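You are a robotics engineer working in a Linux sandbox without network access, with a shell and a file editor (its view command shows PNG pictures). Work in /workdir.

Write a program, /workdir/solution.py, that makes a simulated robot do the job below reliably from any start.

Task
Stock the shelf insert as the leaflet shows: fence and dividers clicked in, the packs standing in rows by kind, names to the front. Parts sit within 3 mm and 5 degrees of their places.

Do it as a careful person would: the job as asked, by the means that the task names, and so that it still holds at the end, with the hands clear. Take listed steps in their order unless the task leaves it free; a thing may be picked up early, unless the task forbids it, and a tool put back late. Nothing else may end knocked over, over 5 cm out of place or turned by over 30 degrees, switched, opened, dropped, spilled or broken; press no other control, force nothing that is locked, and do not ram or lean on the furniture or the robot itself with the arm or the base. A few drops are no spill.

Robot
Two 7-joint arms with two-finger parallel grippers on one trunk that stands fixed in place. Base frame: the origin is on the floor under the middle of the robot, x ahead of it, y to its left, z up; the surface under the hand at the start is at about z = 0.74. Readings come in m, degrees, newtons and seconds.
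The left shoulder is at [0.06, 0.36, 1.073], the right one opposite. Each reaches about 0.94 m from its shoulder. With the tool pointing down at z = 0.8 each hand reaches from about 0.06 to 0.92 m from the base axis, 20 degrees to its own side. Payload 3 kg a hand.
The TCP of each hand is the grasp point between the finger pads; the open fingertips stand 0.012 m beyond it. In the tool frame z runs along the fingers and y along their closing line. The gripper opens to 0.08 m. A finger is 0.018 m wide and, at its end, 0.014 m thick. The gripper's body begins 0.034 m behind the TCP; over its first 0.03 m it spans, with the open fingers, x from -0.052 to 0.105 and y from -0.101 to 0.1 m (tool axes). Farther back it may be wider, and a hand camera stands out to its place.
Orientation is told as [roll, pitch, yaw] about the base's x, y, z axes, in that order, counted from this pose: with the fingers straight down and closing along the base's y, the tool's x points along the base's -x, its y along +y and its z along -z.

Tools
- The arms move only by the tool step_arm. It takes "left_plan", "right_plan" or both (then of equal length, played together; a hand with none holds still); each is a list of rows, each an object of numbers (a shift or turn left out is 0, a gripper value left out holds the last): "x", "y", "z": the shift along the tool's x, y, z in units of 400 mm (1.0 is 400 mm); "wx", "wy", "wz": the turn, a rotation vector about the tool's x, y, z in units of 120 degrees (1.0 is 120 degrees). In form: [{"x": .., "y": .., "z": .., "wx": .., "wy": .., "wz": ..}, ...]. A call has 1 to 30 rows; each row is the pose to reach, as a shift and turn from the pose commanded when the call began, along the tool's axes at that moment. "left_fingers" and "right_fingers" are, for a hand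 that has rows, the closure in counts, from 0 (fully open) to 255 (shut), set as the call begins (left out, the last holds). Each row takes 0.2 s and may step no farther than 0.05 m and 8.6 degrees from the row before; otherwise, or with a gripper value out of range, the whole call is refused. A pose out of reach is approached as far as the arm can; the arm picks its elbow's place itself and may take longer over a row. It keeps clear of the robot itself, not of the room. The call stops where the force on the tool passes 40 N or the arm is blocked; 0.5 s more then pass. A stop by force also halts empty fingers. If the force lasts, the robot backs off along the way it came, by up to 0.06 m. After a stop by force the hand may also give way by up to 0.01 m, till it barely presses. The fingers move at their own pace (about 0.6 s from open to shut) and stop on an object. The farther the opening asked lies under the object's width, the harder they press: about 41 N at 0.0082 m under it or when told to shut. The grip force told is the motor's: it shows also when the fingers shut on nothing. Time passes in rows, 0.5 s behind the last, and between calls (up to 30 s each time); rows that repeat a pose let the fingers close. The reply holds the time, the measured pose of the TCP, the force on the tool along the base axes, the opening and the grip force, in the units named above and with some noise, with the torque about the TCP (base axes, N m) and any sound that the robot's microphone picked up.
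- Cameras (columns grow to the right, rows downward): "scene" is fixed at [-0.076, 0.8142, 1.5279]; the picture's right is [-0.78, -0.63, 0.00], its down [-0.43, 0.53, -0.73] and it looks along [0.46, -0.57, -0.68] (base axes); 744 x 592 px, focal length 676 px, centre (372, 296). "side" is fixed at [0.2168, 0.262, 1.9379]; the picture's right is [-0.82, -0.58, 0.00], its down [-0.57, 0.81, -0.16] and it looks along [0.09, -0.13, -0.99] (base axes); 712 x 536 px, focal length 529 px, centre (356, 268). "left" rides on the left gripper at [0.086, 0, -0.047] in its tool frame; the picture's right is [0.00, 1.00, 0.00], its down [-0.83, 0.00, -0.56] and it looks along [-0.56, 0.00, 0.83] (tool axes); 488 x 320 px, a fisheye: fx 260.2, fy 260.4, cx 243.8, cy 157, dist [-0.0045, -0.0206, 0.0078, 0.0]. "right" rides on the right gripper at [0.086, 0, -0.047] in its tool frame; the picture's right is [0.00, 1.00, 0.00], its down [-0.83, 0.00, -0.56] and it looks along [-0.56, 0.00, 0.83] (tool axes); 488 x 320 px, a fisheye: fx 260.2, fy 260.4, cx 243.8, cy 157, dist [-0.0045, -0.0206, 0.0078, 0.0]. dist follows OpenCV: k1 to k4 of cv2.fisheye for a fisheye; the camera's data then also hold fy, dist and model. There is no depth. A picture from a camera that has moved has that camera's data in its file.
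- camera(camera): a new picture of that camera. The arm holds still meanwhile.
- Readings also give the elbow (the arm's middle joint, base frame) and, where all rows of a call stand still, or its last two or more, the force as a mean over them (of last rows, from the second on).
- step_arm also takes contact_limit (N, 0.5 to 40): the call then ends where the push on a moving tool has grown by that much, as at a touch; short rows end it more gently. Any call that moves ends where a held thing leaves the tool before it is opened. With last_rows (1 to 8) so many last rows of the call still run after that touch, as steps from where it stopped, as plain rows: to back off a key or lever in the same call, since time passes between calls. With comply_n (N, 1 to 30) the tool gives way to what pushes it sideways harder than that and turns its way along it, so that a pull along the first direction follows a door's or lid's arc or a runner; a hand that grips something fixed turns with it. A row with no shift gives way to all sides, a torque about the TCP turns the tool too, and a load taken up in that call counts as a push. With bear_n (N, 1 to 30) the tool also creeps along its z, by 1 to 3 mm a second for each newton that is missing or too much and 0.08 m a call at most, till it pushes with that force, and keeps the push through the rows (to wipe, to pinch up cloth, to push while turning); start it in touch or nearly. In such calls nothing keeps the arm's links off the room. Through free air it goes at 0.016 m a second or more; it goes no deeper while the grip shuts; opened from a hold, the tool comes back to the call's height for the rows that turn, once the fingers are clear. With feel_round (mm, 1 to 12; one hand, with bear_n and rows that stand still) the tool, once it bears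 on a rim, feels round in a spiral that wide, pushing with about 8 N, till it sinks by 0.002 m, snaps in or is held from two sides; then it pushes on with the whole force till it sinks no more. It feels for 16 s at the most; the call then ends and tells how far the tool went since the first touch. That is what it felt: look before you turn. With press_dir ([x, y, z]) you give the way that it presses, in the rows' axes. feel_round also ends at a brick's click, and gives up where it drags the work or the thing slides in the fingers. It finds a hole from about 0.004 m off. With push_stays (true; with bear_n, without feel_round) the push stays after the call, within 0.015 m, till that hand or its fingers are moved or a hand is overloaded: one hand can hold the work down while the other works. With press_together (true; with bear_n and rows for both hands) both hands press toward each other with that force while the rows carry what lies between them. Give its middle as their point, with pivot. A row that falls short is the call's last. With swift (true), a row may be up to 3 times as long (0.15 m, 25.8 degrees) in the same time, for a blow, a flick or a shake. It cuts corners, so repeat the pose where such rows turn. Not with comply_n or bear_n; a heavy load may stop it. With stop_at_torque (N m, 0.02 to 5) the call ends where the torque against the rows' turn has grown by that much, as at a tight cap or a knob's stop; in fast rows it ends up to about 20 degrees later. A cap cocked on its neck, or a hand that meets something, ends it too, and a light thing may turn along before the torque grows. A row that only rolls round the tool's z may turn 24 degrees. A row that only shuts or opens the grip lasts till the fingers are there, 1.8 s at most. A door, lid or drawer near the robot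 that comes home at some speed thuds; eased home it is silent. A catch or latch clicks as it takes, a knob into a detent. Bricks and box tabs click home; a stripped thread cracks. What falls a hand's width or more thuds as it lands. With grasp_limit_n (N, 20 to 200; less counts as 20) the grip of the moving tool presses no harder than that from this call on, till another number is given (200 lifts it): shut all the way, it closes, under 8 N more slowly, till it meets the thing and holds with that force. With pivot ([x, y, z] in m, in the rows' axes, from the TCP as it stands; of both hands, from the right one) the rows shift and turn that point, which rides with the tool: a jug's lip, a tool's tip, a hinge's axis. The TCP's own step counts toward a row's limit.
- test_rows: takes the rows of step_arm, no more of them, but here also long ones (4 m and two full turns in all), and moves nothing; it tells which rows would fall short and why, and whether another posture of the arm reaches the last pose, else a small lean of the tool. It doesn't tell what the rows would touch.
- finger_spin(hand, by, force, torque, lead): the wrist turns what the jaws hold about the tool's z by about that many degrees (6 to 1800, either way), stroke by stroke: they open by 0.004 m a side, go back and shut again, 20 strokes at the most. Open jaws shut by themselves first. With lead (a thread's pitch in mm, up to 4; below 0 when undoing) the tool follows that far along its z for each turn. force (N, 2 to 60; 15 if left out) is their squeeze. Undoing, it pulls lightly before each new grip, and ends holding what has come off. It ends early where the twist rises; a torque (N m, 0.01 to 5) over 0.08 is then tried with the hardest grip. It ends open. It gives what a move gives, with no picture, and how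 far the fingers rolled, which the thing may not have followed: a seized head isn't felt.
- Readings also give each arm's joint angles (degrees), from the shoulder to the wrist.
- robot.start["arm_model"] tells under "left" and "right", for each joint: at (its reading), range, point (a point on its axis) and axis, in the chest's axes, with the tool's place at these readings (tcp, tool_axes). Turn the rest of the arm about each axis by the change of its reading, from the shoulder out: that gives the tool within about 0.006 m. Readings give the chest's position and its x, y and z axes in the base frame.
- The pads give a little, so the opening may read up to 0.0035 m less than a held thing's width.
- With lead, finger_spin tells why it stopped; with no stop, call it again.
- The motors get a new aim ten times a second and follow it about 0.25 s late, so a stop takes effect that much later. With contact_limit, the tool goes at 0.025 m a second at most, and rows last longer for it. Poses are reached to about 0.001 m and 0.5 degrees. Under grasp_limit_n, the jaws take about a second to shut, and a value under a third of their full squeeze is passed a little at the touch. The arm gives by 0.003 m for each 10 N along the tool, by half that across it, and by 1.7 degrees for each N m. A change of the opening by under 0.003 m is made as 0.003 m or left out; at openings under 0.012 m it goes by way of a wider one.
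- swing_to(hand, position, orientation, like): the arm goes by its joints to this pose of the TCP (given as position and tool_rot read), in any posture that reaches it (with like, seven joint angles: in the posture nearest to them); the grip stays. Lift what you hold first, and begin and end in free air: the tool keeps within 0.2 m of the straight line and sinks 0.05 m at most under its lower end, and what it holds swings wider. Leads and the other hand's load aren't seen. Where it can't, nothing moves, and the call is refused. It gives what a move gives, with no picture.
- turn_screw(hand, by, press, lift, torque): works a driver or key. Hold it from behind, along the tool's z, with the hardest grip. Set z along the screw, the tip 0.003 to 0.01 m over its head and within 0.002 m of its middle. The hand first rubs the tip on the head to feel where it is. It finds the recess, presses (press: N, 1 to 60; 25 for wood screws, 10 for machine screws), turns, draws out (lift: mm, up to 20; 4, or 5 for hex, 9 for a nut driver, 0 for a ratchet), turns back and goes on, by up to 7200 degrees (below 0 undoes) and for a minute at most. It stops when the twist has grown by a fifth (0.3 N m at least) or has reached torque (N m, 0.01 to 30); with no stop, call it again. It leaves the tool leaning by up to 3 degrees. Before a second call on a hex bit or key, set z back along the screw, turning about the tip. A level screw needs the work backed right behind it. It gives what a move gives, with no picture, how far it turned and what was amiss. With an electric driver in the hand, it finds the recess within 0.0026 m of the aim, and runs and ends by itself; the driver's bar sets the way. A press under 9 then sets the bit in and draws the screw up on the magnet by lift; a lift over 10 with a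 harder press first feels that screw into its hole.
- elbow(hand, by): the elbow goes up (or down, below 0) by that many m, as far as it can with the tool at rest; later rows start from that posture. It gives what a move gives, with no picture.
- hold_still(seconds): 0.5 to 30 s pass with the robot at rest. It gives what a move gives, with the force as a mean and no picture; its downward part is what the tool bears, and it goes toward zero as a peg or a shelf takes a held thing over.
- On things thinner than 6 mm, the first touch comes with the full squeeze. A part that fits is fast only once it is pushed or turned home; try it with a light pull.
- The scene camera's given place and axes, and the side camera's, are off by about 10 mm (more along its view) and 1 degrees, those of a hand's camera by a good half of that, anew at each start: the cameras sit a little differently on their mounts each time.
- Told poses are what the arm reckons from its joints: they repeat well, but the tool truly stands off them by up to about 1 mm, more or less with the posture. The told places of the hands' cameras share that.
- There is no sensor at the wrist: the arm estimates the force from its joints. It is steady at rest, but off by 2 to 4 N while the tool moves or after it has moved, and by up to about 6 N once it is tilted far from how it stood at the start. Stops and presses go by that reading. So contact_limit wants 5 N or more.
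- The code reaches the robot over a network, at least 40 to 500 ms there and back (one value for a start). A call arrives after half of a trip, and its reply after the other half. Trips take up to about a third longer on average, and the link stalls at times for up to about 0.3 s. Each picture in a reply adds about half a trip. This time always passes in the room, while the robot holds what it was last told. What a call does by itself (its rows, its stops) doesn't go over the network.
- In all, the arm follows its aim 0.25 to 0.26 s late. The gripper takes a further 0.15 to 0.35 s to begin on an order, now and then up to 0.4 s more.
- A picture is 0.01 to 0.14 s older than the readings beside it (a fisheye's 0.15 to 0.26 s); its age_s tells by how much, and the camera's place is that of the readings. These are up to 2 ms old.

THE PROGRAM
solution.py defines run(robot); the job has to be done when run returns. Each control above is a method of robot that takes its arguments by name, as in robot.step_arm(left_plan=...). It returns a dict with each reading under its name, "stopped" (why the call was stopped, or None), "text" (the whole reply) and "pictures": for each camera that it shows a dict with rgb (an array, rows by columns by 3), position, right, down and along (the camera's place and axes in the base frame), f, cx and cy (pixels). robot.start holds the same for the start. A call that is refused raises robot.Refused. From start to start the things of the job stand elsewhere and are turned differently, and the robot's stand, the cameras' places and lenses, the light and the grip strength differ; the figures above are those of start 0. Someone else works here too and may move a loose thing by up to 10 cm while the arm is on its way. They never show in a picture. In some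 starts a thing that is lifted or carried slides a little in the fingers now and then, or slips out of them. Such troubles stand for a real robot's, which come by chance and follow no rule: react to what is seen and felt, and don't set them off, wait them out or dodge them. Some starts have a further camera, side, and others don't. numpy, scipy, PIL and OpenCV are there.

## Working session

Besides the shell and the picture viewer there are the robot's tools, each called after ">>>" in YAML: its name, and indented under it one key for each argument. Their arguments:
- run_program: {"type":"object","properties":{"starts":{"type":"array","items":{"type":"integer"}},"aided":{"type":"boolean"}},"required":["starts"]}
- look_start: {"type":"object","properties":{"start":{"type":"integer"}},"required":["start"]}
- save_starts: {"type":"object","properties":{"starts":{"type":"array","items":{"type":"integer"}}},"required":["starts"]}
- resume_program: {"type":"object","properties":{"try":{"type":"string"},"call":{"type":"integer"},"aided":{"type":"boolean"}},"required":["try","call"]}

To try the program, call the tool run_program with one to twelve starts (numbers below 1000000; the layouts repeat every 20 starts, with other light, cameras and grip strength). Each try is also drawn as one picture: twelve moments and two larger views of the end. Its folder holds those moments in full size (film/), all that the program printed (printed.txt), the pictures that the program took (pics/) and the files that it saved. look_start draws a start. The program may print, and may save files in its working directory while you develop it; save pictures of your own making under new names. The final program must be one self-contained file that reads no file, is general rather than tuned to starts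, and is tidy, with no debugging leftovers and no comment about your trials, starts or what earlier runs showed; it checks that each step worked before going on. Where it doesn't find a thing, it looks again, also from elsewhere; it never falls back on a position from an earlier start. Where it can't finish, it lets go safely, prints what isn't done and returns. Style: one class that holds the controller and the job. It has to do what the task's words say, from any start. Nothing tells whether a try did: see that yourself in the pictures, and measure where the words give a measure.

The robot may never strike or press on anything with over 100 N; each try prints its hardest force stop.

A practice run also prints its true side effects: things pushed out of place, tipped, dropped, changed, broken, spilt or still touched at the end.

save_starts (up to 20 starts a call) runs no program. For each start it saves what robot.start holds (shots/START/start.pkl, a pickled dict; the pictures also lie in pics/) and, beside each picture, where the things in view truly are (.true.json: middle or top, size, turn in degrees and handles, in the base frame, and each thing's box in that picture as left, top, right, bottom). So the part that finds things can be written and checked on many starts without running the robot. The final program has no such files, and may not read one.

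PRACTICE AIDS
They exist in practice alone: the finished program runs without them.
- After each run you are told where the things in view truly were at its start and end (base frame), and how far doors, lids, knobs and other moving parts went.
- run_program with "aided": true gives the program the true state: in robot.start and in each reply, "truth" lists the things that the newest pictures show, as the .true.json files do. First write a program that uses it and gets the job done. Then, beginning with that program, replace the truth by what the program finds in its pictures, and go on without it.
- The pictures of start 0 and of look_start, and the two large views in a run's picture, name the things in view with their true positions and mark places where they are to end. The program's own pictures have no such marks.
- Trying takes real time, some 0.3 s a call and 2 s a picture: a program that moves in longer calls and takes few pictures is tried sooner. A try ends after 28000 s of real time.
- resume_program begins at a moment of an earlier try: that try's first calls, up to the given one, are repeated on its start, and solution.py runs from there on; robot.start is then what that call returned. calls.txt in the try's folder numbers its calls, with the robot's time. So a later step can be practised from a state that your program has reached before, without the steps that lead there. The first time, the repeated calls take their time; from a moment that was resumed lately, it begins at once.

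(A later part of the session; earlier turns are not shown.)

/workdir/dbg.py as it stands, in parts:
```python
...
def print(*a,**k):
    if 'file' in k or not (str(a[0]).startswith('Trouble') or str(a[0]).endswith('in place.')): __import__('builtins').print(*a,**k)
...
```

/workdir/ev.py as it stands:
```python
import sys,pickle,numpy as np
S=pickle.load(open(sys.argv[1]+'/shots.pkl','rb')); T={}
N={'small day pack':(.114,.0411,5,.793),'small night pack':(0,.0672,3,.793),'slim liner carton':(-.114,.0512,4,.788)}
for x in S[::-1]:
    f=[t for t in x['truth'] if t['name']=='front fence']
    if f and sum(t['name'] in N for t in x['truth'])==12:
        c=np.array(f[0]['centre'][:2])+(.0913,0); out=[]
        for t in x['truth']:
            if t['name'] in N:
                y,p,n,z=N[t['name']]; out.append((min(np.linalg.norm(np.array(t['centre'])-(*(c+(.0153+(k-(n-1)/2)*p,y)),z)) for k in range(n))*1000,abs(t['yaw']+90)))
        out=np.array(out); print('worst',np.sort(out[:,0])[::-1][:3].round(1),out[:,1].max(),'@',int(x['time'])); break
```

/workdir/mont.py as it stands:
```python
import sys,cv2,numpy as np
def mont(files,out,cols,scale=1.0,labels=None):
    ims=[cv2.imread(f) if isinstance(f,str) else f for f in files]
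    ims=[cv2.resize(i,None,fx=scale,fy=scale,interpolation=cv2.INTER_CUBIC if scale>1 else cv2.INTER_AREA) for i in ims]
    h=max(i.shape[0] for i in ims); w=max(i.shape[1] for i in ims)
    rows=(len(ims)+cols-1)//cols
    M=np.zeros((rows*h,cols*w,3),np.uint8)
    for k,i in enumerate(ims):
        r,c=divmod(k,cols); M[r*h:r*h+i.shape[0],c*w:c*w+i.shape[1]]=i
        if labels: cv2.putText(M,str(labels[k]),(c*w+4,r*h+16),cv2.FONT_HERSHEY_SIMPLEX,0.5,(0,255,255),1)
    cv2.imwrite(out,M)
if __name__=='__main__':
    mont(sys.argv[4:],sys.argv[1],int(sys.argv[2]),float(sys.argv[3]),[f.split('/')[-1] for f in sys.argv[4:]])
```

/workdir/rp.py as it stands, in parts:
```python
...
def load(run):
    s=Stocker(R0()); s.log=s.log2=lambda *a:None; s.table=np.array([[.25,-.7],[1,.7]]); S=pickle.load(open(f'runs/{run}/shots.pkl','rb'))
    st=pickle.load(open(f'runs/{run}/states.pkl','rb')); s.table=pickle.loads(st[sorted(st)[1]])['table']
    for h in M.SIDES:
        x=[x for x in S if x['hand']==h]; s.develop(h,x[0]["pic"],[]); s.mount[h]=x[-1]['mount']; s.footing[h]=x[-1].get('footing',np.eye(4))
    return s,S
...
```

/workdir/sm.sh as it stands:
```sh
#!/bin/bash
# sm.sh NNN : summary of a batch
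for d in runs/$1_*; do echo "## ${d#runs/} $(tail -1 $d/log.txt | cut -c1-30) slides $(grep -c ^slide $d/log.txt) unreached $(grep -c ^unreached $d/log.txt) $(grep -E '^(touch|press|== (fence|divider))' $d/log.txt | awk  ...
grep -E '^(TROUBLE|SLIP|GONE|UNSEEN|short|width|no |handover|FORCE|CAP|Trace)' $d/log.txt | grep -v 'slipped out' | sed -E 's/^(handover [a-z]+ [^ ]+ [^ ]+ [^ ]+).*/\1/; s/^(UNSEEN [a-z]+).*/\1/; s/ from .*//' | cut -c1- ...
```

>>> run_program:
  starts: [309,312,313,316,317,318,319,320,323,325,326,328]
  aided: true

```text
start 309: the program ran to its end; ended at 1711 s after 1040 calls; force stops 0; side effects: none; picture: runs/024_start309/film.png
truly, at the start (base frame, m): small day pack middle [0.466, 0.269, 0.779], turned 8.0 degrees; slim liner carton middle [0.61, 0.238, 0.774], turned 0.0 degrees; small night pack middle [0.482, 0.353, 0.779], turned -171.0 degrees; small day pack middle [0.652, 0.304, 0.779], turned 171.0 degrees; slim liner carton middle [0.447, 0.529, 0.774], turned 83.0 degrees; small day pack middle [0.613, 0.43, 0.779], turned 21.0 degrees; small night pack middle [0.492, -0.337, 0.779], turned 10.0 degrees; small day pack middle [0.635, -0.355, 0.779], turned 162.0 degrees; slim liner carton middle [0.625, -0.608, 0.774], turned -156.0 degrees; small day pack middle [0.663, -0.448, 0.779], turned 178.0 degrees; small night pack middle [0.461, -0.575, 0.779], turned 86.0 degrees; slim liner carton middle [0.534, -0.452, 0.774], turned -33.0 degrees; front fence middle [0.713, 0.029, 0.758], turned -84.0 degrees; lane divider middle [0.522, 0.172, 0.766], turned -92.0 degrees; lane divider middle [0.545, -0.272, 0.766], turned -92.0 degrees; shelf insert middle [0.534, -0.05, 0.761], turned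 -90.0 degrees
truly, at the end (base frame, m): small day pack middle [0.469, 0.063, 0.793], turned -89.0 degrees; slim liner carton middle [0.523, -0.165, 0.788], turned -90.0 degrees; small night pack middle [0.616, -0.05, 0.793], turned -90.0 degrees; small day pack middle [0.509, 0.063, 0.793], turned -89.0 degrees; slim liner carton middle [0.627, -0.165, 0.788], turned -90.0 degrees; small day pack middle [0.55, 0.063, 0.793], turned -89.0 degrees; small night pack middle [0.483, -0.049, 0.793], turned -90.0 degrees; small day pack middle [0.631, 0.063, 0.793], turned -89.0 degrees; slim liner carton middle [0.575, -0.163, 0.788], turned -91.0 degrees; small day pack middle [0.592, 0.063, 0.793], turned -89.0 degrees; small night pack middle [0.549, -0.05, 0.793], turned -90.0 degrees; slim liner carton middle [0.474, -0.163, 0.788], turned -90.0 degrees; front fence middle [0.443, -0.05, 0.766], turned -90.0 degrees; lane divider middle [0.553, 0.007, 0.774], turned -90.0 degrees; lane divider middle [0.553, -0.107, 0.774], turned -90.0 degrees

start 312: the program ran to its end; ended at 2672 s after 1314 calls; force stops 1, the hardest at 40 N; side effects: none; picture: runs/024_start312/film.png
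truly, at the start (base frame, m): small day pack middle [0.353, 0.223, 0.779], turned 3.0 degrees; slim liner carton middle [0.483, 0.247, 0.774], turned 150.0 degrees; small night pack middle [0.362, 0.322, 0.779], turned 180.0 degrees; small day pack middle [0.61, 0.288, 0.779], turned 167.0 degrees; slim liner carton middle [0.489, 0.371, 0.774], turned 60.0 degrees; small day pack middle [0.62, 0.411, 0.779], turned 21.0 degrees; small night pack middle [0.323, -0.335, 0.779], turned 6.0 degrees; small day pack middle [0.524, -0.353, 0.779], turned -164.0 degrees; slim liner carton middle [0.38, -0.428, 0.774], turned 173.0 degrees; small day pack middle [0.519, -0.43, 0.779], turned -11.0 degrees; small night pack middle [0.452, -0.536, 0.779], turned 140.0 degrees; slim liner carton middle [0.592, -0.575, 0.774], turned -86.0 degrees; front fence middle [0.594, -0.034, 0.758], turned -86.0 degrees; lane divider middle [0.438, 0.166, 0.766], turned -95.0 degrees; lane divider middle [0.461, -0.273, 0.766], turned -89.0 degrees; shelf insert leaflet middle [0.791, -0.002, 0.873], turned -108.0 degrees
truly, at the end (base frame, m): small day pack middle [0.368, 0.064, 0.793], turned -89.0 degrees; slim liner carton middle [0.425, -0.165, 0.788], turned -90.0 degrees; small night pack middle [0.516, -0.05, 0.793], turned -90.0 degrees; small day pack middle [0.532, 0.065, 0.793], turned -90.0 degrees; slim liner carton middle [0.526, -0.164, 0.788], turned -90.0 degrees; small day pack middle [0.408, 0.064, 0.793], turned -88.0 degrees; small night pack middle [0.382, -0.05, 0.793], turned -90.0 degrees; small day pack middle [0.449, 0.064, 0.793], turned -89.0 degrees; slim liner carton middle [0.373, -0.164, 0.788], turned -90.0 degrees; small day pack middle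 [0.492, 0.064, 0.793], turned -92.0 degrees; small night pack middle [0.45, -0.05, 0.793], turned -90.0 degrees; slim liner carton middle [0.476, -0.164, 0.788], turned -91.0 degrees; front fence middle [0.343, -0.05, 0.766], turned -90.0 degrees; lane divider middle [0.453, 0.007, 0.774], turned -90.0 degrees; lane divider middle [0.453, -0.107, 0.774], turned -90.0 degrees

start 313: the program ran to its end; ended at 2254 s after 992 calls; force stops 0; side effects: none; picture: runs/024_start313/film.png
truly, at the start (base frame, m): small day pack middle [0.386, 0.224, 0.779], turned -3.0 degrees; slim liner carton middle [0.321, -0.012, 0.774], turned -90.0 degrees; small night pack middle [0.397, 0.307, 0.779], turned 6.0 degrees; small day pack middle [0.566, 0.328, 0.779], turned 175.0 degrees; slim liner carton middle [0.386, 0.415, 0.774], turned 91.0 degrees; small day pack middle [0.689, 0.292, 0.779], turned 11.0 degrees; small night pack middle [0.395, -0.326, 0.779], turned 1.0 degrees; small day pack middle [0.546, -0.347, 0.779], turned -177.0 degrees; slim liner carton middle [0.485, -0.432, 0.774], turned -156.0 degrees; small day pack middle [0.621, -0.436, 0.779], turned -13.0 degrees; small night pack middle [0.416, -0.546, 0.779], turned -158.0 degrees; slim liner carton middle [0.637, -0.58, 0.774], turned -82.0 degrees; front fence middle [0.661, -0.091, 0.758], turned -86.0 degrees; lane divider middle [0.488, 0.173, 0.766], turned -87.0 degrees; lane divider middle [0.51, -0.269, 0.766], turned -88.0 degrees; shelf insert leaflet middle [0.826, 0.001, 0.873], turned -96.0 degrees
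truly, at the end (base frame, m): small day pack middle [0.418, 0.064, 0.793], turned -89.0 degrees; slim liner carton middle [0.423, -0.164, 0.788], turned -90.0 degrees; small night pack middle [0.499, -0.05, 0.793], turned -90.0 degrees; small day pack middle [0.459, 0.063, 0.793], turned -89.0 degrees; slim liner carton middle [0.682, 0.041, 0.762], turned -114.0 degrees; small day pack middle [0.498, 0.064, 0.793], turned -90.0 degrees; small night pack middle [0.433, -0.05, 0.793], turned -90.0 degrees; small day pack middle [0.581, 0.064, 0.793], turned -89.0 degrees; slim liner carton middle [0.474, -0.165, 0.788], turned -90.0 degrees; small day pack middle [0.542, 0.064, 0.793], turned -90.0 degrees; small night pack middle [0.567, -0.05, 0.793], turned -90.0 degrees; slim liner carton middle [0.527, -0.164, 0.788], turned -90.0 degrees; front fence middle [0.393, -0.05, 0.766], turned -90.0 degrees; lane divider middle [0.503, 0.007, 0.774], turned 90.0 degrees; lane divider middle [0.503, -0.107, 0.774], turned -90.0 degrees
liner: 3 of 4 in place; the rest is not done.

start 316: the program ran to its end; ended at 1545 s after 967 calls; force stops 0; side effects: none; picture: runs/024_start316/film.png
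truly, at the start (base frame, m): small day pack middle [0.498, 0.196, 0.779], turned -5.0 degrees; slim liner carton middle [0.729, 0.168, 0.774], turned 8.0 degrees; small night pack middle [0.479, 0.27, 0.779], turned 7.0 degrees; small day pack middle [0.612, 0.226, 0.779], turned 179.0 degrees; slim liner carton middle [0.478, 0.452, 0.774], turned -34.0 degrees; small day pack middle [0.722, 0.383, 0.779], turned -18.0 degrees; small night pack middle [0.511, -0.381, 0.779], turned 0.0 degrees; small day pack middle [0.768, -0.352, 0.779], turned -150.0 degrees; slim liner carton middle [0.474, -0.475, 0.774], turned -150.0 degrees; small day pack middle [0.707, -0.445, 0.779], turned 17.0 degrees; small night pack middle [0.596, -0.606, 0.779], turned 167.0 degrees; slim liner carton middle [0.767, -0.604, 0.774], turned -19.0 degrees; front fence middle [0.775, -0.085, 0.758], turned -102.0 degrees; lane divider middle [0.552, 0.126, 0.766], turned -91.0 degrees; lane divider middle [0.587, -0.312, 0.766], turned -90.0 degrees; shelf insert middle [0.584, -0.1, 0.761], turned -90.0 degrees
truly, at the end (base frame, m): small day pack middle [0.519, 0.013, 0.793], turned -89.0 degrees; slim liner carton middle [0.729, 0.168, 0.774], turned 8.0 degrees; small night pack middle [0.479, 0.27, 0.779], turned 7.0 degrees; small day pack middle [0.555, 0.02, 0.793], turned -90.0 degrees; slim liner carton middle [0.478, 0.452, 0.774], turned -34.0 degrees; small day pack middle [0.657, 0.352, 0.779], turned -120.0 degrees; small night pack middle [0.511, -0.381, 0.779], turned 0.0 degrees; small day pack middle [0.677, -0.446, 0.779], turned -30.0 degrees; slim liner carton middle [0.474, -0.475, 0.774], turned -150.0 degrees; small day pack middle [0.775, -0.287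, 0.779], turned 0.0 degrees; small night pack middle [0.596, -0.606, 0.779], turned 167.0 degrees; slim liner carton middle [0.767, -0.604, 0.774], turned -19.0 degrees; front fence middle [0.493, -0.1, 0.766], turned -90.0 degrees; lane divider middle [0.603, -0.043, 0.774], turned -90.0 degrees; lane divider middle [0.603, -0.157, 0.774], turned -90.0 degrees; shelf insert leaflet middle [0.978, -0.089, 0.873], turned -101.0 degrees
, 0.135, np.arange(0, 360, 5))
  File "solution.py", line 559, in match_face
    mean = flat.sum((0, 1)) / (total.sum() + 1e-9)
           ^^^^^^^^
AttributeError: 'int' object has no attribute 'sum'

start 317: the program ran to its end; ended at 1607 s after 957 calls; force stops 0; side effects: none; picture: runs/024_start317/film.png
truly, at the start (base frame, m): small day pack middle [0.389, 0.283, 0.779], turned -19.0 degrees; slim liner carton middle [0.59, 0.278, 0.774], turned 7.0 degrees; small night pack middle [0.419, 0.412, 0.779], turned 161.0 degrees; small day pack middle [0.606, 0.376, 0.779], turned 167.0 degrees; slim liner carton middle [0.468, 0.548, 0.774], turned 131.0 degrees; small day pack middle [0.625, 0.474, 0.779], turned 11.0 degrees; small night pack middle [0.377, -0.293, 0.779], turned 0.0 degrees; small day pack middle [0.569, -0.306, 0.779], turned -180.0 degrees; slim liner carton middle [0.41, -0.377, 0.774], turned 176.0 degrees; small day pack middle [0.61, -0.404, 0.779], turned 20.0 degrees; small night pack middle [0.385, -0.484, 0.779], turned 139.0 degrees; slim liner carton middle [0.623, -0.523, 0.774], turned -82.0 degrees; front fence middle [0.689, -0.063, 0.758], turned -94.0 degrees; lane divider middle [0.495, 0.214, 0.766], turned -91.0 degrees; lane divider middle [0.515, -0.217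, 0.766], turned -86.0 degrees; shelf insert middle [0.484, 0.0, 0.761], turned -90.0 degrees
truly, at the end (base frame, m): small day pack middle [0.418, 0.113, 0.793], turned -89.0 degrees; slim liner carton middle [0.474, -0.115, 0.788], turned -90.0 degrees; small night pack middle [0.499, 0.001, 0.793], turned -90.0 degrees; small day pack middle [0.459, 0.113, 0.793], turned -90.0 degrees; slim liner carton middle [0.577, -0.114, 0.788], turned -90.0 degrees; small day pack middle [0.501, 0.113, 0.793], turned -89.0 degrees; small night pack middle [0.433, -0.001, 0.793], turned -90.0 degrees; small day pack middle [0.54, 0.114, 0.793], turned -89.0 degrees; slim liner carton middle [0.423, -0.113, 0.788], turned -90.0 degrees; small day pack middle [0.581, 0.114, 0.793], turned -90.0 degrees; small night pack middle [0.566, 0.0, 0.793], turned -89.0 degrees; slim liner carton middle [0.524, -0.115, 0.788], turned -90.0 degrees; front fence middle [0.393, 0.0, 0.766], turned -90.0 degrees; lane divider middle [0.503, 0.057, 0.774], turned -90.0 degrees; lane divider middle [0.503, -0.057, 0.774], turned -90.0 degrees

start 318: the program ran to its end; ended at 1580 s after 922 calls; force stops 0; side effects: none; picture: runs/024_start318/film.png
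truly, at the start (base frame, m): small day pack middle [0.498, 0.4, 0.779], turned 10.0 degrees; slim liner carton middle [0.599, 0.669, 0.774], turned 43.0 degrees; small night pack middle [0.526, 0.487, 0.779], turned 159.0 degrees; small day pack middle [0.709, 0.459, 0.779], turned -165.0 degrees; slim liner carton middle [0.468, 0.6, 0.774], turned -166.0 degrees; small day pack middle [0.758, 0.54, 0.779], turned 12.0 degrees; small night pack middle [0.471, -0.189, 0.779], turned 1.0 degrees; small day pack middle [0.617, -0.19, 0.779], turned -178.0 degrees; slim liner carton middle [0.585, -0.262, 0.774], turned -180.0 degrees; small day pack middle [0.744, -0.236, 0.779], turned -15.0 degrees; small night pack middle [0.541, -0.346, 0.779], turned 176.0 degrees; slim liner carton middle [0.677, -0.421, 0.774], turned -140.0 degrees; front fence middle [0.754, 0.143, 0.758], turned -86.0 degrees; lane divider middle [0.58, 0.333, 0.766], turned -93.0 degrees; lane divider middle [0.608, -0.119, 0.766], turned -100.0 degrees; shelf insert middle [0.584, 0.1, 0.761], turned -90.0 degrees
truly, at the end (base frame, m): small day pack middle [0.518, 0.214, 0.793], turned -89.0 degrees; slim liner carton middle [0.599, 0.669, 0.774], turned 43.0 degrees; small night pack middle [0.6, 0.101, 0.793], turned -90.0 degrees; small day pack middle [0.56, 0.214, 0.793], turned -89.0 degrees; slim liner carton middle [0.651, 0.246, 0.867], turned -122.0 degrees; small day pack middle [0.599, 0.213, 0.793], turned -89.0 degrees; small night pack middle [0.534, 0.101, 0.793], turned -90.0 degrees; small day pack middle [0.64, 0.214, 0.793], turned -89.0 degrees; slim liner carton middle [0.523, -0.014, 0.788], turned -90.0 degrees; small day pack middle [0.685, 0.214,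 0.793], turned -90.0 degrees; small night pack middle [0.667, 0.101, 0.793], turned -90.0 degrees; slim liner carton middle [0.575, -0.013, 0.788], turned -90.0 degrees; front fence middle [0.493, 0.1, 0.766], turned -90.0 degrees; lane divider middle [0.603, 0.157, 0.774], turned -90.0 degrees; lane divider middle [0.603, 0.043, 0.774], turned -90.0 degrees; shelf insert leaflet middle [0.945, 0.099, 0.873], turned -85.0 degrees
, 0.135, np.arange(0, 360, 5))
  File "solution.py", line 559, in match_face
    mean = flat.sum((0, 1)) / (total.sum() + 1e-9)
           ^^^^^^^^
AttributeError: 'int' object has no attribute 'sum'

start 319: the program ran to its end; ended at 1984 s after 1225 calls; force stops 0; side effects: none; picture: runs/024_start319/film.png
truly, at the start (base frame, m): small day pack middle [0.434, 0.29, 0.779], turned 0.0 degrees; slim liner carton middle [0.633, 0.282, 0.774], turned 6.0 degrees; small night pack middle [0.442, 0.386, 0.779], turned 178.0 degrees; small day pack middle [0.58, 0.362, 0.779], turned 171.0 degrees; slim liner carton middle [0.585, 0.51, 0.774], turned -53.0 degrees; small day pack middle [0.712, 0.43, 0.779], turned -22.0 degrees; small night pack middle [0.429, -0.286, 0.779], turned 147.0 degrees; small day pack middle [0.607, -0.275, 0.779], turned -168.0 degrees; slim liner carton middle [0.452, -0.521, 0.774], turned 107.0 degrees; small day pack middle [0.589, -0.4, 0.779], turned 1.0 degrees; small night pack middle [0.579, -0.502, 0.779], turned 163.0 degrees; slim liner carton middle [0.743, -0.261, 0.774], turned 35.0 degrees; front fence middle [0.712, -0.011, 0.758], turned -85.0 degrees; lane divider middle [0.573, 0.223, 0.766], turned -86.0 degrees; lane divider middle [0.544, -0.208, 0.766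], turned -90.0 degrees; shelf insert middle [0.534, 0.0, 0.761], turned -90.0 degrees
truly, at the end (base frame, m): small day pack middle [0.468, 0.113, 0.793], turned -90.0 degrees; slim liner carton middle [0.525, -0.113, 0.788], turned -91.0 degrees; small night pack middle [0.55, 0.001, 0.793], turned -90.0 degrees; small day pack middle [0.509, 0.113, 0.793], turned -89.0 degrees; slim liner carton middle [0.628, -0.113, 0.788], turned -90.0 degrees; small day pack middle [0.55, 0.113, 0.793], turned -89.0 degrees; small night pack middle [0.483, 0.0, 0.793], turned -90.0 degrees; small day pack middle [0.632, 0.113, 0.793], turned -90.0 degrees; slim liner carton middle [0.575, -0.115, 0.788], turned -90.0 degrees; small day pack middle [0.591, 0.114, 0.793], turned -90.0 degrees; small night pack middle [0.617, -0.001, 0.793], turned -90.0 degrees; slim liner carton middle [0.472, -0.115, 0.788], turned -90.0 degrees; front fence middle [0.443, 0.0, 0.766], turned -90.0 degrees; lane divider middle [0.553, 0.057, 0.774], turned -90.0 degrees; lane divider middle [0.553, -0.057, 0.774], turned -90.0 degrees

start 320: the program ran to its end; ended at 2245 s after 1133 calls; force stops 0; side effects: none; picture: runs/024_start320/film.png
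truly, at the start (base frame, m): small day pack middle [0.38, 0.346, 0.779], turned 0.0 degrees; slim liner carton middle [0.635, 0.277, 0.774], turned -178.0 degrees; small night pack middle [0.39, 0.433, 0.779], turned -158.0 degrees; small day pack middle [0.528, 0.418, 0.779], turned -176.0 degrees; slim liner carton middle [0.388, 0.622, 0.774], turned 56.0 degrees; small day pack middle [0.552, 0.487, 0.779], turned -1.0 degrees; small night pack middle [0.314, -0.242, 0.779], turned -3.0 degrees; small day pack middle [0.481, -0.252, 0.779], turned -170.0 degrees; slim liner carton middle [0.342, -0.319, 0.774], turned -176.0 degrees; small day pack middle [0.497, -0.326, 0.779], turned -1.0 degrees; small night pack middle [0.358, -0.407, 0.779], turned 164.0 degrees; slim liner carton middle [0.515, -0.42, 0.774], turned -146.0 degrees; front fence middle [0.591, 0.064, 0.758], turned -90.0 degrees; lane divider middle [0.445, 0.267, 0.745], turned 94.0 degrees; lane divider middle [0.446, -0.178, 0.766], turned -86.0 degrees; shelf insert leaflet middle [0.769, -0.038, 0.873], turned -103.0 degrees
truly, at the end (base frame, m): small day pack middle [0.449, 0.165, 0.793], turned -89.0 degrees; slim liner carton middle [0.466, -0.066, 0.788], turned -91.0 degrees; small night pack middle [0.451, 0.05, 0.793], turned -90.0 degrees; small day pack middle [0.368, 0.165, 0.793], turned -90.0 degrees; slim liner carton middle [0.522, -0.072, 0.804], turned -91.0 degrees; small day pack middle [0.408, 0.164, 0.793], turned -89.0 degrees; small night pack middle [0.383, 0.051, 0.793], turned -90.0 degrees; small day pack middle [0.531, 0.164, 0.793], turned -90.0 degrees; slim liner carton middle [0.372, -0.063, 0.788], turned -89.0 degrees; small day pack middle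 [0.49, 0.165, 0.793], turned -89.0 degrees; small night pack middle [0.517, 0.05, 0.793], turned -90.0 degrees; slim liner carton middle [0.421, -0.065, 0.788], turned -91.0 degrees; front fence middle [0.343, 0.05, 0.766], turned -90.0 degrees; lane divider middle [0.453, 0.107, 0.774], turned -90.0 degrees; lane divider middle [0.453, -0.007, 0.774], turned -90.0 degrees
liner: 2 of 4 in place; the rest is not done.

start 323: the program ran to its end; ended at 2228 s after 1286 calls; force stops 1, the hardest at 40 N; side effects: none; picture: runs/024_start323/film.png
truly, at the start (base frame, m): small day pack middle [0.409, 0.335, 0.779], turned -172.0 degrees; slim liner carton middle [0.685, 0.381, 0.774], turned -98.0 degrees; small night pack middle [0.369, 0.457, 0.779], turned -162.0 degrees; small day pack middle [0.528, 0.41, 0.779], turned -83.0 degrees; slim liner carton middle [0.355, 0.585, 0.774], turned -129.0 degrees; small day pack middle [0.609, 0.517, 0.779], turned -20.0 degrees; small night pack middle [0.385, -0.239, 0.779], turned 4.0 degrees; small day pack middle [0.5, -0.236, 0.779], turned 176.0 degrees; slim liner carton middle [0.333, -0.332, 0.774], turned 169.0 degrees; small day pack middle [0.49, -0.326, 0.779], turned -16.0 degrees; small night pack middle [0.381, -0.441, 0.779], turned -165.0 degrees; slim liner carton middle [0.696, -0.24, 0.774], turned 91.0 degrees; front fence middle [0.606, 0.003, 0.758], turned -87.0 degrees; lane divider middle [0.473, 0.27, 0.766], turned -90.0 degrees; lane divider middle [0.423, -0.169, 0.766], turned -97.0 degrees; shelf insert middle [0.435, 0.05, 0.761], turned -90.0 degrees
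truly, at the end (base frame, m): small day pack middle [0.368, 0.162, 0.793], turned -90.0 degrees; slim liner carton middle [0.527, -0.065, 0.788], turned -90.0 degrees; small night pack middle [0.449, 0.049, 0.793], turned -90.0 degrees; small day pack middle [0.408, 0.164, 0.793], turned -89.0 degrees; slim liner carton middle [0.476, -0.064, 0.788], turned -90.0 degrees; small day pack middle [0.451, 0.163, 0.793], turned -90.0 degrees; small night pack middle [0.383, 0.049, 0.793], turned -90.0 degrees; small day pack middle [0.49, 0.162, 0.793], turned -88.0 degrees; slim liner carton middle [0.374, -0.065, 0.788], turned -90.0 degrees; small day pack middle [0.532, 0.163, 0.793], turned -90.0 degrees; small night pack middle [0.517, 0.048, 0.793], turned -89.0 degrees; slim liner carton middle [0.426, -0.064, 0.788], turned -90.0 degrees; front fence middle [0.343, 0.05, 0.766], turned -90.0 degrees; lane divider middle [0.453, 0.107, 0.774], turned -90.0 degrees; lane divider middle [0.453, -0.007, 0.774], turned -90.0 degrees

start 325: the program ran to its end; ended at 2039 s after 1138 calls; force stops 0; side effects: none; picture: runs/024_start325/film.png
truly, at the start (base frame, m): small day pack middle [0.394, 0.328, 0.779], turned 13.0 degrees; slim liner carton middle [0.647, 0.318, 0.774], turned -103.0 degrees; small night pack middle [0.359, 0.408, 0.779], turned -172.0 degrees; small day pack middle [0.507, 0.408, 0.779], turned -174.0 degrees; slim liner carton middle [0.321, 0.555, 0.774], turned 82.0 degrees; small day pack middle [0.433, 0.503, 0.779], turned 171.0 degrees; small night pack middle [0.37, -0.289, 0.779], turned -31.0 degrees; small day pack middle [0.501, -0.245, 0.779], turned -156.0 degrees; slim liner carton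 middle [0.619, -0.5, 0.774], turned 17.0 degrees; small day pack middle [0.59, -0.33, 0.779], turned 0.0 degrees; small night pack middle [0.385, -0.389, 0.779], turned -176.0 degrees; slim liner carton middle [0.685, -0.196, 0.774], turned -24.0 degrees; front fence middle [0.623, 0.056, 0.758], turned -94.0 degrees; lane divider middle [0.414, 0.259, 0.766], turned -94.0 degrees; lane divider middle [0.362, -0.154, 0.766], turned -94.0 degrees; shelf insert middle [0.435, 0.05, 0.761], turned -90.0 degrees
truly, at the end (base frame, m): small day pack middle [0.369, 0.163, 0.793], turned -89.0 degrees; slim liner carton middle [0.423, -0.063, 0.788], turned -90.0 degrees; small night pack middle [0.448, 0.049, 0.793], turned -90.0 degrees; small day pack middle [0.531, 0.164, 0.793], turned -89.0 degrees; slim liner carton middle [0.527, -0.063, 0.788], turned -90.0 degrees; small day pack middle [0.407, 0.164, 0.793], turned -89.0 degrees; small night pack middle [0.381, 0.05, 0.793], turned -91.0 degrees; small day pack middle [0.45, 0.164, 0.793], turned -89.0 degrees; slim liner carton middle [0.474, -0.064, 0.788], turned -91.0 degrees; small day pack middle [0.489, 0.163, 0.793], turned -88.0 degrees; small night pack middle [0.516, 0.05, 0.793], turned -89.0 degrees; slim liner carton middle [0.373, -0.063, 0.788], turned -90.0 degrees; front fence middle [0.343, 0.05, 0.766], turned -90.0 degrees; lane divider middle [0.453, 0.107, 0.774], turned -90.0 degrees; lane divider middle [0.453, -0.007, 0.774], turned 90.0 degrees

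start 326: the program ran to its end; ended at 1615 s after 953 calls; force stops 0; side effects: none; picture: runs/024_start326/film.png
truly, at the start (base frame, m): small day pack middle [0.464, 0.383, 0.779], turned 162.0 degrees; slim liner carton middle [0.619, 0.38, 0.774], turned 2.0 degrees; small night pack middle [0.402, 0.5, 0.779], turned 163.0 degrees; small day pack middle [0.534, 0.468, 0.779], turned -170.0 degrees; slim liner carton middle [0.464, 0.636, 0.774], turned -28.0 degrees; small day pack middle [0.617, 0.556, 0.779], turned -168.0 degrees; small night pack middle [0.365, -0.22, 0.779], turned -7.0 degrees; small day pack middle [0.532, -0.191, 0.779], turned -177.0 degrees; slim liner carton middle [0.588, -0.275, 0.774], turned -3.0 degrees; small day pack middle [0.699, -0.182, 0.779], turned -4.0 degrees; small night pack middle [0.45, -0.371, 0.779], turned 59.0 degrees; slim liner carton middle [0.589, -0.438, 0.774], turned -76.0 degrees; front fence middle [0.658, 0.03, 0.758], turned -86.0 degrees; lane divider middle [0.501, 0.305, 0.766], turned -94.0 degrees; lane divider middle [0.493, -0.124, 0.766], turned -91.0 degrees; shelf insert middle [0.485, 0.1, 0.761], turned -90.0 degrees
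truly, at the end (base frame, m): small day pack middle [0.417, 0.214, 0.793], turned -90.0 degrees; slim liner carton middle [0.474, -0.014, 0.788], turned -90.0 degrees; small night pack middle [0.499, 0.1, 0.793], turned -89.0 degrees; small day pack middle [0.459, 0.213, 0.793], turned -89.0 degrees; slim liner carton middle [0.577, -0.015, 0.788], turned -90.0 degrees; small day pack middle [0.583, 0.215, 0.793], turned -89.0 degrees; small night pack middle [0.432, 0.1, 0.793], turned -90.0 degrees; small day pack middle [0.499, 0.213, 0.793], turned -89.0 degrees; slim liner carton middle [0.422, -0.014, 0.788], turned -90.0 degrees; small day pack middle [0.541, 0.214, 0.793], turned -88.0 degrees; small night pack middle [0.568, 0.101, 0.793], turned -89.0 degrees; slim liner carton middle [0.525, -0.014, 0.788], turned -90.0 degrees; front fence middle [0.393, 0.1, 0.766], turned -90.0 degrees; lane divider middle [0.503, 0.157, 0.774], turned -90.0 degrees; lane divider middle [0.503, 0.043, 0.774], turned -90.0 degrees

start 328: the program ran to its end; ended at 2057 s after 1224 calls; force stops 0; side effects: none; picture: runs/024_start328/film.png
truly, at the start (base frame, m): small day pack middle [0.336, 0.282, 0.779], turned 6.0 degrees; slim liner carton middle [0.534, 0.542, 0.774], turned -173.0 degrees; small night pack middle [0.364, 0.38, 0.779], turned -158.0 degrees; small day pack middle [0.511, 0.307, 0.779], turned -151.0 degrees; slim liner carton middle [0.5, 0.427, 0.774], turned 21.0 degrees; small day pack middle [0.64, 0.413, 0.779], turned -23.0 degrees; small night pack middle [0.332, -0.299, 0.779], turned 8.0 degrees; small day pack middle [0.473, -0.275, 0.779], turned 179.0 degrees; slim liner carton middle [0.273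, -0.413, 0.774], turned 91.0 degrees; small day pack middle [0.477, -0.396, 0.779], turned -179.0 degrees; small night pack middle [0.372, -0.466, 0.779], turned 175.0 degrees; slim liner carton middle [0.729, -0.4, 0.774], turned -47.0 degrees; front fence middle [0.616, -0.086, 0.758], turned -93.0 degrees; lane divider middle [0.458, 0.214, 0.766], turned -86.0 degrees; lane divider middle [0.475, -0.213, 0.766], turned -84.0 degrees; shelf insert leaflet middle [0.779, 0.1, 0.873], turned -82.0 degrees
truly, at the end (base frame, m): small day pack middle [0.368, 0.115, 0.793], turned -90.0 degrees; slim liner carton middle [0.528, -0.115, 0.788], turned -90.0 degrees; small night pack middle [0.45, -0.001, 0.793], turned -89.0 degrees; small day pack middle [0.409, 0.114, 0.793], turned -90.0 degrees; slim liner carton middle [0.423, -0.114, 0.788], turned -90.0 degrees; small day pack middle [0.45, 0.114, 0.793], turned -90.0 degrees; small night pack middle [0.383, -0.001, 0.793], turned -89.0 degrees; small day pack middle [0.532, 0.114, 0.793], turned -90.0 degrees; slim liner carton middle [0.477, -0.114, 0.788], turned -89.0 degrees; small day pack middle [0.49, 0.113, 0.793], turned -89.0 degrees; small night pack middle [0.518, 0.001, 0.793], turned -90.0 degrees; slim liner carton middle [0.373, -0.114, 0.788], turned -90.0 degrees; front fence middle [0.343, 0.0, 0.766], turned -90.0 degrees; lane divider middle [0.453, 0.057, 0.774], turned -90.0 degrees; lane divider middle [0.453, -0.057, 0.774], turned -90.0 degrees
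```

```bash
cd /workdir; ./sm.sh 024 90 | cut -c1-700; for r in 316 318; do grep -A30 Traceback runs/024_start$r/log.txt | grep -E 'File|Error' | tail -5; done
```

```text
## 024_start309 end 1711 231 164.7 slides 8 unreached 1  |f 6.5! |d 1.3! |d 0.9! worst [1.9 1.6 1.6] 1.0 @ 1705
TROUBLE dropped 455.1 pic 89;SLIP day [0.635 -0.356 0.893];no plan True 0;no plan False 2424;no plan True 0;no plan False 2424;no handover 3380;no plan True 0;no plan False 1488;no plan True 0;no plan False 1488;handover right 5.25 0 0.079;TROUBLE dropped 956.4 pic 144;no plan True 0;no plan False 2256;no plan True 0;no plan False 2256;handover right 4.7 0 0.079
## 024_start312 end 2672 297 440.5 slides 10 unreached 2  |f 2.0! |d |d |d 1.3! |d 1.1! worst [1.4 1.3 1. ] 2.0 @ 2662
UNSEEN divider;TROUBLE something is not where it was 287.1 pic 51;UNSEEN divider;TROUBLE something is not where it was 332.7 pic 57;TROUBLE dropped 652 pic 101;no plan True 0;no plan False 4752;no plan True 0;no plan False 4752;no handover 0;no plan False 20544;no plan True 0;no plan False 4752;no plan True 0;no plan False 4752;handover right 4.9 0 0.079;SLIP day [0.725 0.298 0.868];no plan True 0;no plan False 4464;no plan True 0;no plan False 4464;no handover 2964;TROUBLE the right arm fell short[38.6, 65.6, 18.7, 27.7, -17.0, 88.1, -73.3]: row 8 (row 8;no plan True 0;no plan False 3792;no plan True 0;no plan False 3792;handover right 5.55 0 0.079;TROUBLE the left arm fell short[-33.9, -52
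## 024_start313 end 2254 225 2260 slides 6 unreached 0  |f 0.7! |d 1.1! |d 4.8! worst [232.1   1.8   1.6] 24.0 @ 2245
TROUBLE dropped 738.3 pic 101;no plan True 0;no plan False 4752;no plan True 0;no plan False 4752;handover right 6.57 0 0.079;TROUBLE dropped 1216 pic 142;no plan True 180;TROUBLE dropped 1698 pic 186;no plan True 0;no plan False 672;no plan True 0;no plan False 672;no handover 0;no plan False 16248;TROUBLE there is no way to take the liner 1835 pic 207;no plan True 0;no plan False 672;no plan True 0;no plan False 672;no handover 0;no plan False 16248;TROUBLE there is no way to take the liner 1882 pic 209;no plan True 0;no plan False 672;no plan True 0;no plan False 672;no handover 0;no plan False 16248;TROUBLE there is no way to take the liner 1927 pic 211;no plan True 0;no plan False 672;n
## 024_start316 end 1544 249 272.1 slides 1 unreached 5  |f 1.3! |d 1.2! |d 1.0! worst [667.7 506.2 460.2] 257.0 @ 1544
TROUBLE dropped 480.2 pic 89;TROUBLE something is in the way of the day 761.8 pic 127;TROUBLE something is in the way of the day 887.8 pic 147;TROUBLE something is in the way of the day 1022 pic 167;TROUBLE something is in the way of the day 1140 pic 187;TROUBLE something is in the way of the day 1269 pic 207;TROUBLE something is in the way of the day 1401 pic 227;no plan True 0;no plan False 0;no plan True 0;no plan False 0;handover left 12.23 5 0.079;GONE day [0.913 0.022 0.817] (0.14 0.83 0 0.41 -0 0.33);TROUBLE something is not where it was 1525 pic 247;Traceback (most recent call last):
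## 024_start317 end 1607 229 152.9 slides 10 unreached 0  |f 0.7! |d 0.6! |d 1.1! worst [1.7 1.6 1.2] 1.0 @ 1587
TROUBLE dropped 529.7 pic 92;TROUBLE dropped 1110 pic 153;TROUBLE dropped 1258 pic 175;no plan True 180;no plan False 21024;no plan True 180;no plan False 21024;TROUBLE there is no way to take the liner 1370 pic 196;no plan True 180;no plan False 21072;no plan True 180;no plan False 21072
## 024_start318 end 1580 191 217 slides 6 unreached 45  |f 2.3! |d 1.4! |d 1.4! worst [683.6 272.9   3.2] 133.0 @ 1579
TROUBLE dropped 558 pic 95;no plan True 30;SLIP day [0.631 -0.128 0.899];no plan True 0;no plan False 3672;no plan True 0;no plan False 3672;no handover 312;short 0 [-0.0002 0.0005 -0.0151] (-2 -0.1 0.6) (-0.04 -0.27 -0.12);no plan True 0;no plan False 2808;no plan True 0;no plan False 2808;handover left 5.34 0 0.079;no plan False 4392;TROUBLE the other hand cannot take the day 943.7 pic 133;no plan True 0;no plan False 2400;no plan True 0;no plan False 2400;handover left 6.12 0 0.079;no plan True 18;TROUBLE dropped 1503 pic 174;UNSEEN day;GONE day [0.685 0.214 0.794] (0.28 0.32 0.36 0.95 0.16 0);Traceback (most recent call last):
## 024_start319 end 1984 250 207.3 slides 9 unreached 110  |f 1.6! |d 0.9! |d 14.2! worst [1.9 1.4 1.3] 1.0 @ 1974
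TROUBLE dropped 578.5 pic 98;no plan True 0;no plan False 2520;no plan True 0;no plan False 2520;handover right 5.11 0 0.079;UNSEEN night;TROUBLE something is not where it was 859.4 pic 128;TROUBLE dropped 1146 pic 154;GONE night [0.618 -0.001 0.794] (0.42 0.43 0.31 0.97 0.41 0);TROUBLE dropped 1484 pic 193;no plan True 0;no plan False 576;no plan True 0;no plan False 576;handover right 5.75 0 0.068;TROUBLE the left arm fell short[-4.4, 20.7, 3.9, 147.5, 1.2, -32.9, -2.5]: row 2 (row 2: j;no plan True 84;no plan False 11136
## 024_start320 end 2245 245 320.7 slides 8 unreached 14  |f 1.4! |d 7.8! |d |d |d |d 2.5! worst [18.4  9.4  3.2] 1.0 @ 2228
no plan True 0;no plan False 0;no plan True 0;no plan False 0;no handover 0;no plan False 2040;no plan True 0;no plan False 0;no plan True 0;no plan False 0;handover left 5.71 0 0.006;TROUBLE the left arm fell short[-49.0, -98.6, 95.0, 152.3, 157.3, 70.7, -208.4]: row 6 (ro;no plan True 0;no plan False 0;no plan True 0;no plan False 0;handover left 6.1 0 0.006;SLIP day [0.527 0.41 0.886];TROUBLE dropped 999.5 pic 123;no plan True 0;no plan False 4752;no plan True 0;no plan False 4752;handover right 5.5 0 0.079;SLIP night [0.356 -0.407 0.892];TROUBLE dropped 1601 pic 179;TROUBLE the liner does not lie as it seemed to 1720 pic 200;TROUBLE dropped 1833 pic 210;no plan True 180;no plan False 211
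## 024_start323 end 2228 298 204.5 slides 11 unreached 2  |f |f |f |f |f |f 4.6! |d 1.4! |d |d |d 17.1! worst [2.1 2.1 2. ] 2.0 @ 2223
SLIP fence [0.605 0.003 0.862];no plan True 0;no plan False 0;no plan True 0;no plan False 0;no handover 0;no plan False 2352;no plan True 0;no plan False 0;no plan True 0;no plan False 0;handover right 5.47 0 0.006;GONE fence [0.594 0.002 0.745] (0.45 0.45 0.79 0.36 -0 0.02);TROUBLE something is not where it was 270.4 pic 42;no plan True 0;no plan False 0;no plan True 0;no plan False 0;handover left 5.92 0 0.006;FORCE 347.7 (stock hand_over pick travel drive);TROUBLE the right arm was stopped: stopped in row 8 (right hand): the force on the tool pa;no plan True 0;no plan False 0;no plan True 0;no plan False 0;handover left 7.22 0 0.006;GONE divider [0.424 -0.17 0.766] (-0.13 0.35 0.83 0.23 
## 024_start325 end 2039 250 194.2 slides 8 unreached 0  |f 1.1! |d 1.1! |d 4.2! worst [2.  1.9 1.9] 2.0 @ 2034
TROUBLE dropped 543.8 pic 92;no plan True 0;no plan False 3456;no plan True 0;no plan False 3456;handover left 8.15 0 0.079;short 0 [-0.0002 -0.0002 -0.0051] (1.8 -2.4 3.1) (0.24 0.11 -0.06);short 0.0008 [-0.0007 0.0001 -0.0058] (1 -1.1 2.2) (0.19 -0.08 -0.01);short -0.0008 [0.0013 0.0003 -0.0056] (1.2 -1.6 2.8) (0.28 0.03 -0.18);short 0.0016 [-0.0017 0.0004 -0.006] (1.3 -0.4 2.5) (0.11 -0.01 -0.13);short -0.0016 [0.0018 -0.0001 -0.0053] (0.6 -1.9 2.7) (0.25 -0.03 0);short 0.0024 [-0.0026 0.0008 -0.009] (1.1 -1.2 2.6) (0.18 0.09 -0.01);short -0.0024 [0.0025 -0.0012 -0.0044] (1.3 -2.1 1.6) (0.31 0.02 -0.01);width 0.08;TROUBLE the fingers did not take the day 711.6 pic 112;no plan True 0;no pl
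## 024_start326 end 1615 224 137.7 slides 8 unreached 0  |f 1.5! |d 0.5! |d 1.2! worst [1.6 1.6 1.2] 2.0 @ 1609
TROUBLE dropped 498.7 pic 89;TROUBLE dropped 641.8 pic 111;no plan True 174;TROUBLE dropped 1306 pic 173
## 024_start328 end 2057 237 371.9 slides 5 unreached 186  |f 0.9! |d 1.8! |d 1.6! worst [1.9 1.8 1.6] 1.0 @ 2047
TROUBLE dropped 575.1 pic 95;no plan True 36;TROUBLE the left arm fell short[-111.8, -31.8, 163.4, 121.6, -17.0, -33.1, -158.6]: row 14;TROUBLE dropped 928 pic 130;no plan True 54;no plan False 13608;no plan True 54;no plan False 13608;TROUBLE there is no way to take the liner 1310 pic 162;TROUBLE dropped 1515 pic 170;no plan True 18;TROUBLE the right arm fell short[-85.7, -57.9, 100.9, 163.7, 3.6, -33.2, -103.3]: row 6 (r;no plan True 18
  File "solution.py", line 1716, in advance
  File "solution.py", line 1150, in find_all
  File "solution.py", line 1133, in find_in_lanes
  File "solution.py", line 559, in match_face
AttributeError: 'int' object has no attribute 'sum'
  File "solution.py", line 1716, in advance
  File "solution.py", line 1150, in find_all
  File "solution.py", line 1133, in find_in_lanes
  File "solution.py", line 559, in match_face
AttributeError: 'int' object has no attribute 'sum'
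```

```bash
cd /workdir; awk '/#### drop/{f=1} f' runs/024_start316/log.txt | grep -vE '^(call|took|hover|watch)' | cut -c1-150 | head -50; cat > q1.py <<'E'
from rp import *
ims=[]
for run,i in (('024_start316',89),('024_start313',186),('024_start320',210),('024_start318',174)):
    S=pickle.load(open(f'runs/{run}/shots.pkl','rb')); ims+=[S[i+k]['pic']['rgb'][...,::-1] for k in (2,14,15)]
    print([(t['name'][5:9],t['centre'],t['tilt'],t['yaw']) for t in S[i+2]['truth'] if t['tilt']>2])
mont(ims,'v/m.png',3)
E
python q1.py
```

```text
#### drop 2 day [-0.113 -0.018 0.158] -90 480.2
TROUBLE dropped 480.2 pic 89
anchor 14 1 0.93 [-0.13 0.2 0.05] err[-0.3 1.3 0 0.1]
lying 90 0.6056 [0.643 0.019 0.771] namespace(gain=np.float64(-0.12133213279538624), agreement=np.float64(0.8637668356661935), shown=np.float64(2.9561
lying -90 0.4646 [0.552 -0.196 0.771] namespace(gain=np.float64(-1.7921495917677315), agreement=np.float64(0.5649554066636135), shown=np.float64(4.591
 guess day True False [0.528 0.047 0.794] (0.01 0.68 0.21 1.39 0.23 0.06) 0.27
 guess day True False [0.926 0.019 0.78] (0.18 0.88 0 0.83 0.08 0) 0.26
 guess day True False [0.894 -0.159 0.78] (0.08 0.78 0.05 0.76 0.15 0.03) 0.25
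 guess day True False [0.907 -0.048 0.78] (0.12 0.82 0.36 0.79 0.18 0.06) 0.25
 guess day True False [0.923 0.039 0.78] (0.16 0.86 0.26 0.89 0.1 0.03) 0.25
 guess day False False [0.897 0.034 0.808] (0.21 0.91 0 0.9 -0 0.3) 0.26
 guess day False False [0.381 -0.371 0.784] (0.29 0.99 0.13 0.78 -0 0.3) 0.25
 guess day False False [0.392 -0.372 0.779] (0.28 0.97 0.12 0.65 0 0.3) 0.25
 guess day False False [0.399 -0.368 0.797] (0.26 0.95 0.19 0.59 0 0.33) 0.24
 guess day False False [0.916 0.018 0.796] (0.24 0.94 0 0.84 -0 0.3) 0.24
 guess turned False False [0.38 -0.375 0.787] (0.29 0.99 0.14 0.79 -0 0.3) [-0.93 -0.2 -0.3]
 guess turned False False [0.381 -0.369 0.78] (0.28 0.98 0.24 0.73 0 0) [0 0 -1]
 guess turned False False [0.368 -0.376 0.782] (0.29 0.98 0.15 0.79 -0 0.3) [0.91 0.26 0.34]
 guess turned False False [0.369 -0.381 0.776] (0.27 0.97 0.14 0.81 -0 0.3) [0.57 0.76 0.3]
 guess turned False False [0.371 -0.38 0.789] (0.27 0.97 0.16 0.8 -0 0.3) [-0.89 0.06 -0.45]
 guess turned False False [0.364 -0.397 0.769] (0.27 0.97 0.25 0.76 -0 0.3) [-0.45 0.54 -0.71]
 guess turned False False [0.381 -0.375 0.78] (0.19 0.89 0.13 0.83 -0 0.06) [-0 0 -1]
 guess turned False False [0.362 -0.376 0.777] (0.28 0.98 0.11 0.75 0 0.33) [0.31 0.38 -0.87]
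 guess turned False True [0.923 0.018 0.789] (0.25 0.95 0.55 1.03 -0 0.3) [-0.84 0.54 -0.1]
 guess turned False False [0.909 0.024 0.801] (0.23 0.93 0.13 1.09 -0 0.3) [0.95 0.04 -0.31]
 guess turned False False [0.915 0.019 0.796] (0.24 0.94 0.26 1.05 -0 0.33) [0.77 0.4 -0.49]
 guess turned False False [0.904 0.034 0.801] (0.21 0.91 0.22 1.14 -0 0.3) [-0.21 0.28 -0.94]
 guess turned False False [0.911 0.036 0.794] (0.22 0.92 0.27 1.13 -0 0.3) [0.19 0.64 0.75]
 guess turned False False [0.928 0.024 0.784] (0.25 0.95 0.18 1.05 -0 0.33) [-0.65 0.76 0.01]
 guess turned False True [0.925 0.022 0.779] (0.24 0.94 1 1.01 -0 0.3) [0.09 0.88 0.48]
 guess turned False False [0.925 0.023 0.79] (0.22 0.92 0 1.07 0.01 0.3) [-0.58 0.81 0.05]
lying 90 0.6056 [0.643 0.019 0.771] namespace(gain=np.float64(-0.12133213279538624), agreement=np.float64(0.8637668356661935), shown=np.float64(2.9561
lying -90 0.4646 [0.552 -0.196 0.771] namespace(gain=np.float64(-1.7921495917677315), agreement=np.float64(0.5649554066636135), shown=np.float64(4.591
 guess day True False [0.927 0.021 0.78] (0.17 0.87 0 0.87 0.07 0) 0.26
 guess day True False [0.895 -0.161 0.78] (0.06 0.75 0.12 0.77 0.12 0) 0.26
 guess day True False [0.927 -0.1 0.78] (0.19 0.89 0.07 0.41 0.08 0.03) 0.26
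 guess day True False [0.927 0.03 0.78] (0.17 0.87 0 0.84 0.16 0) 0.25
 guess day True False [0.908 -0.042 0.78] (0.09 0.79 0.25 0.85 0.04 0.06) 0.24
 guess day False False [0.893 0.036 0.815] (0.21 0.91 0.36 0.9 -0 0.33) 0.26
 guess day False False [0.916 0.027 0.803] (0.26 0.96 0 0.79 -0 0.3) 0.25
 guess day False False [0.914 -0.221 0.862] (0.26 0.95 0.16 0.56 0 0.3) 0.25
 guess day False True [0.921 -0.096 0.757] (0.28 0.98 1 0.41 0 0) 0.24
 guess day False False [0.906 -0.17 0.766] (0.23 0.93 0.14 0.52 0 0.3) 0.24
 guess turned False False [0.912 0.024 0.799] (0.23 0.93 0.1 1.12 -0 0.3) [0.95 0.04 -0.3]
 guess turned False False [0.931 0.025 0.786] (0.23 0.93 0 1.02 -0 0.06) [-1 -0 -0]
 guess turned False False [0.932 0.025 0.784] (0.27 0.97 0.39 1.05 -0 0.33) [-0.68 0.73 0.05]
 guess turned False False [0.904 0.029 0.807] (0.21 0.91 0 1.17 -0 0.3) [-0.04 0.06 -1]
 guess turned False False [0.897 0.028 0.809] (0.21 0.91 0.39 1.17 -0 0.3) [0.14 0.66 0.73]
 guess turned False False [0.921 0.021 0.802] (0.27 0.97 0 0.9 -0 0.3) [-0.97 0.25 -0.03]
 guess turned False False [0.901 0.02 0.814] (0.21 0.91 0.14 1.11 -0.02 0.3) [0.53 0.79 -0.31]
[]
[('line', [0.682, 0.041, 0.762], 90, -114.0)]
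[('line', [0.522, -0.072, 0.804], 25, -91.0)]
[]
```

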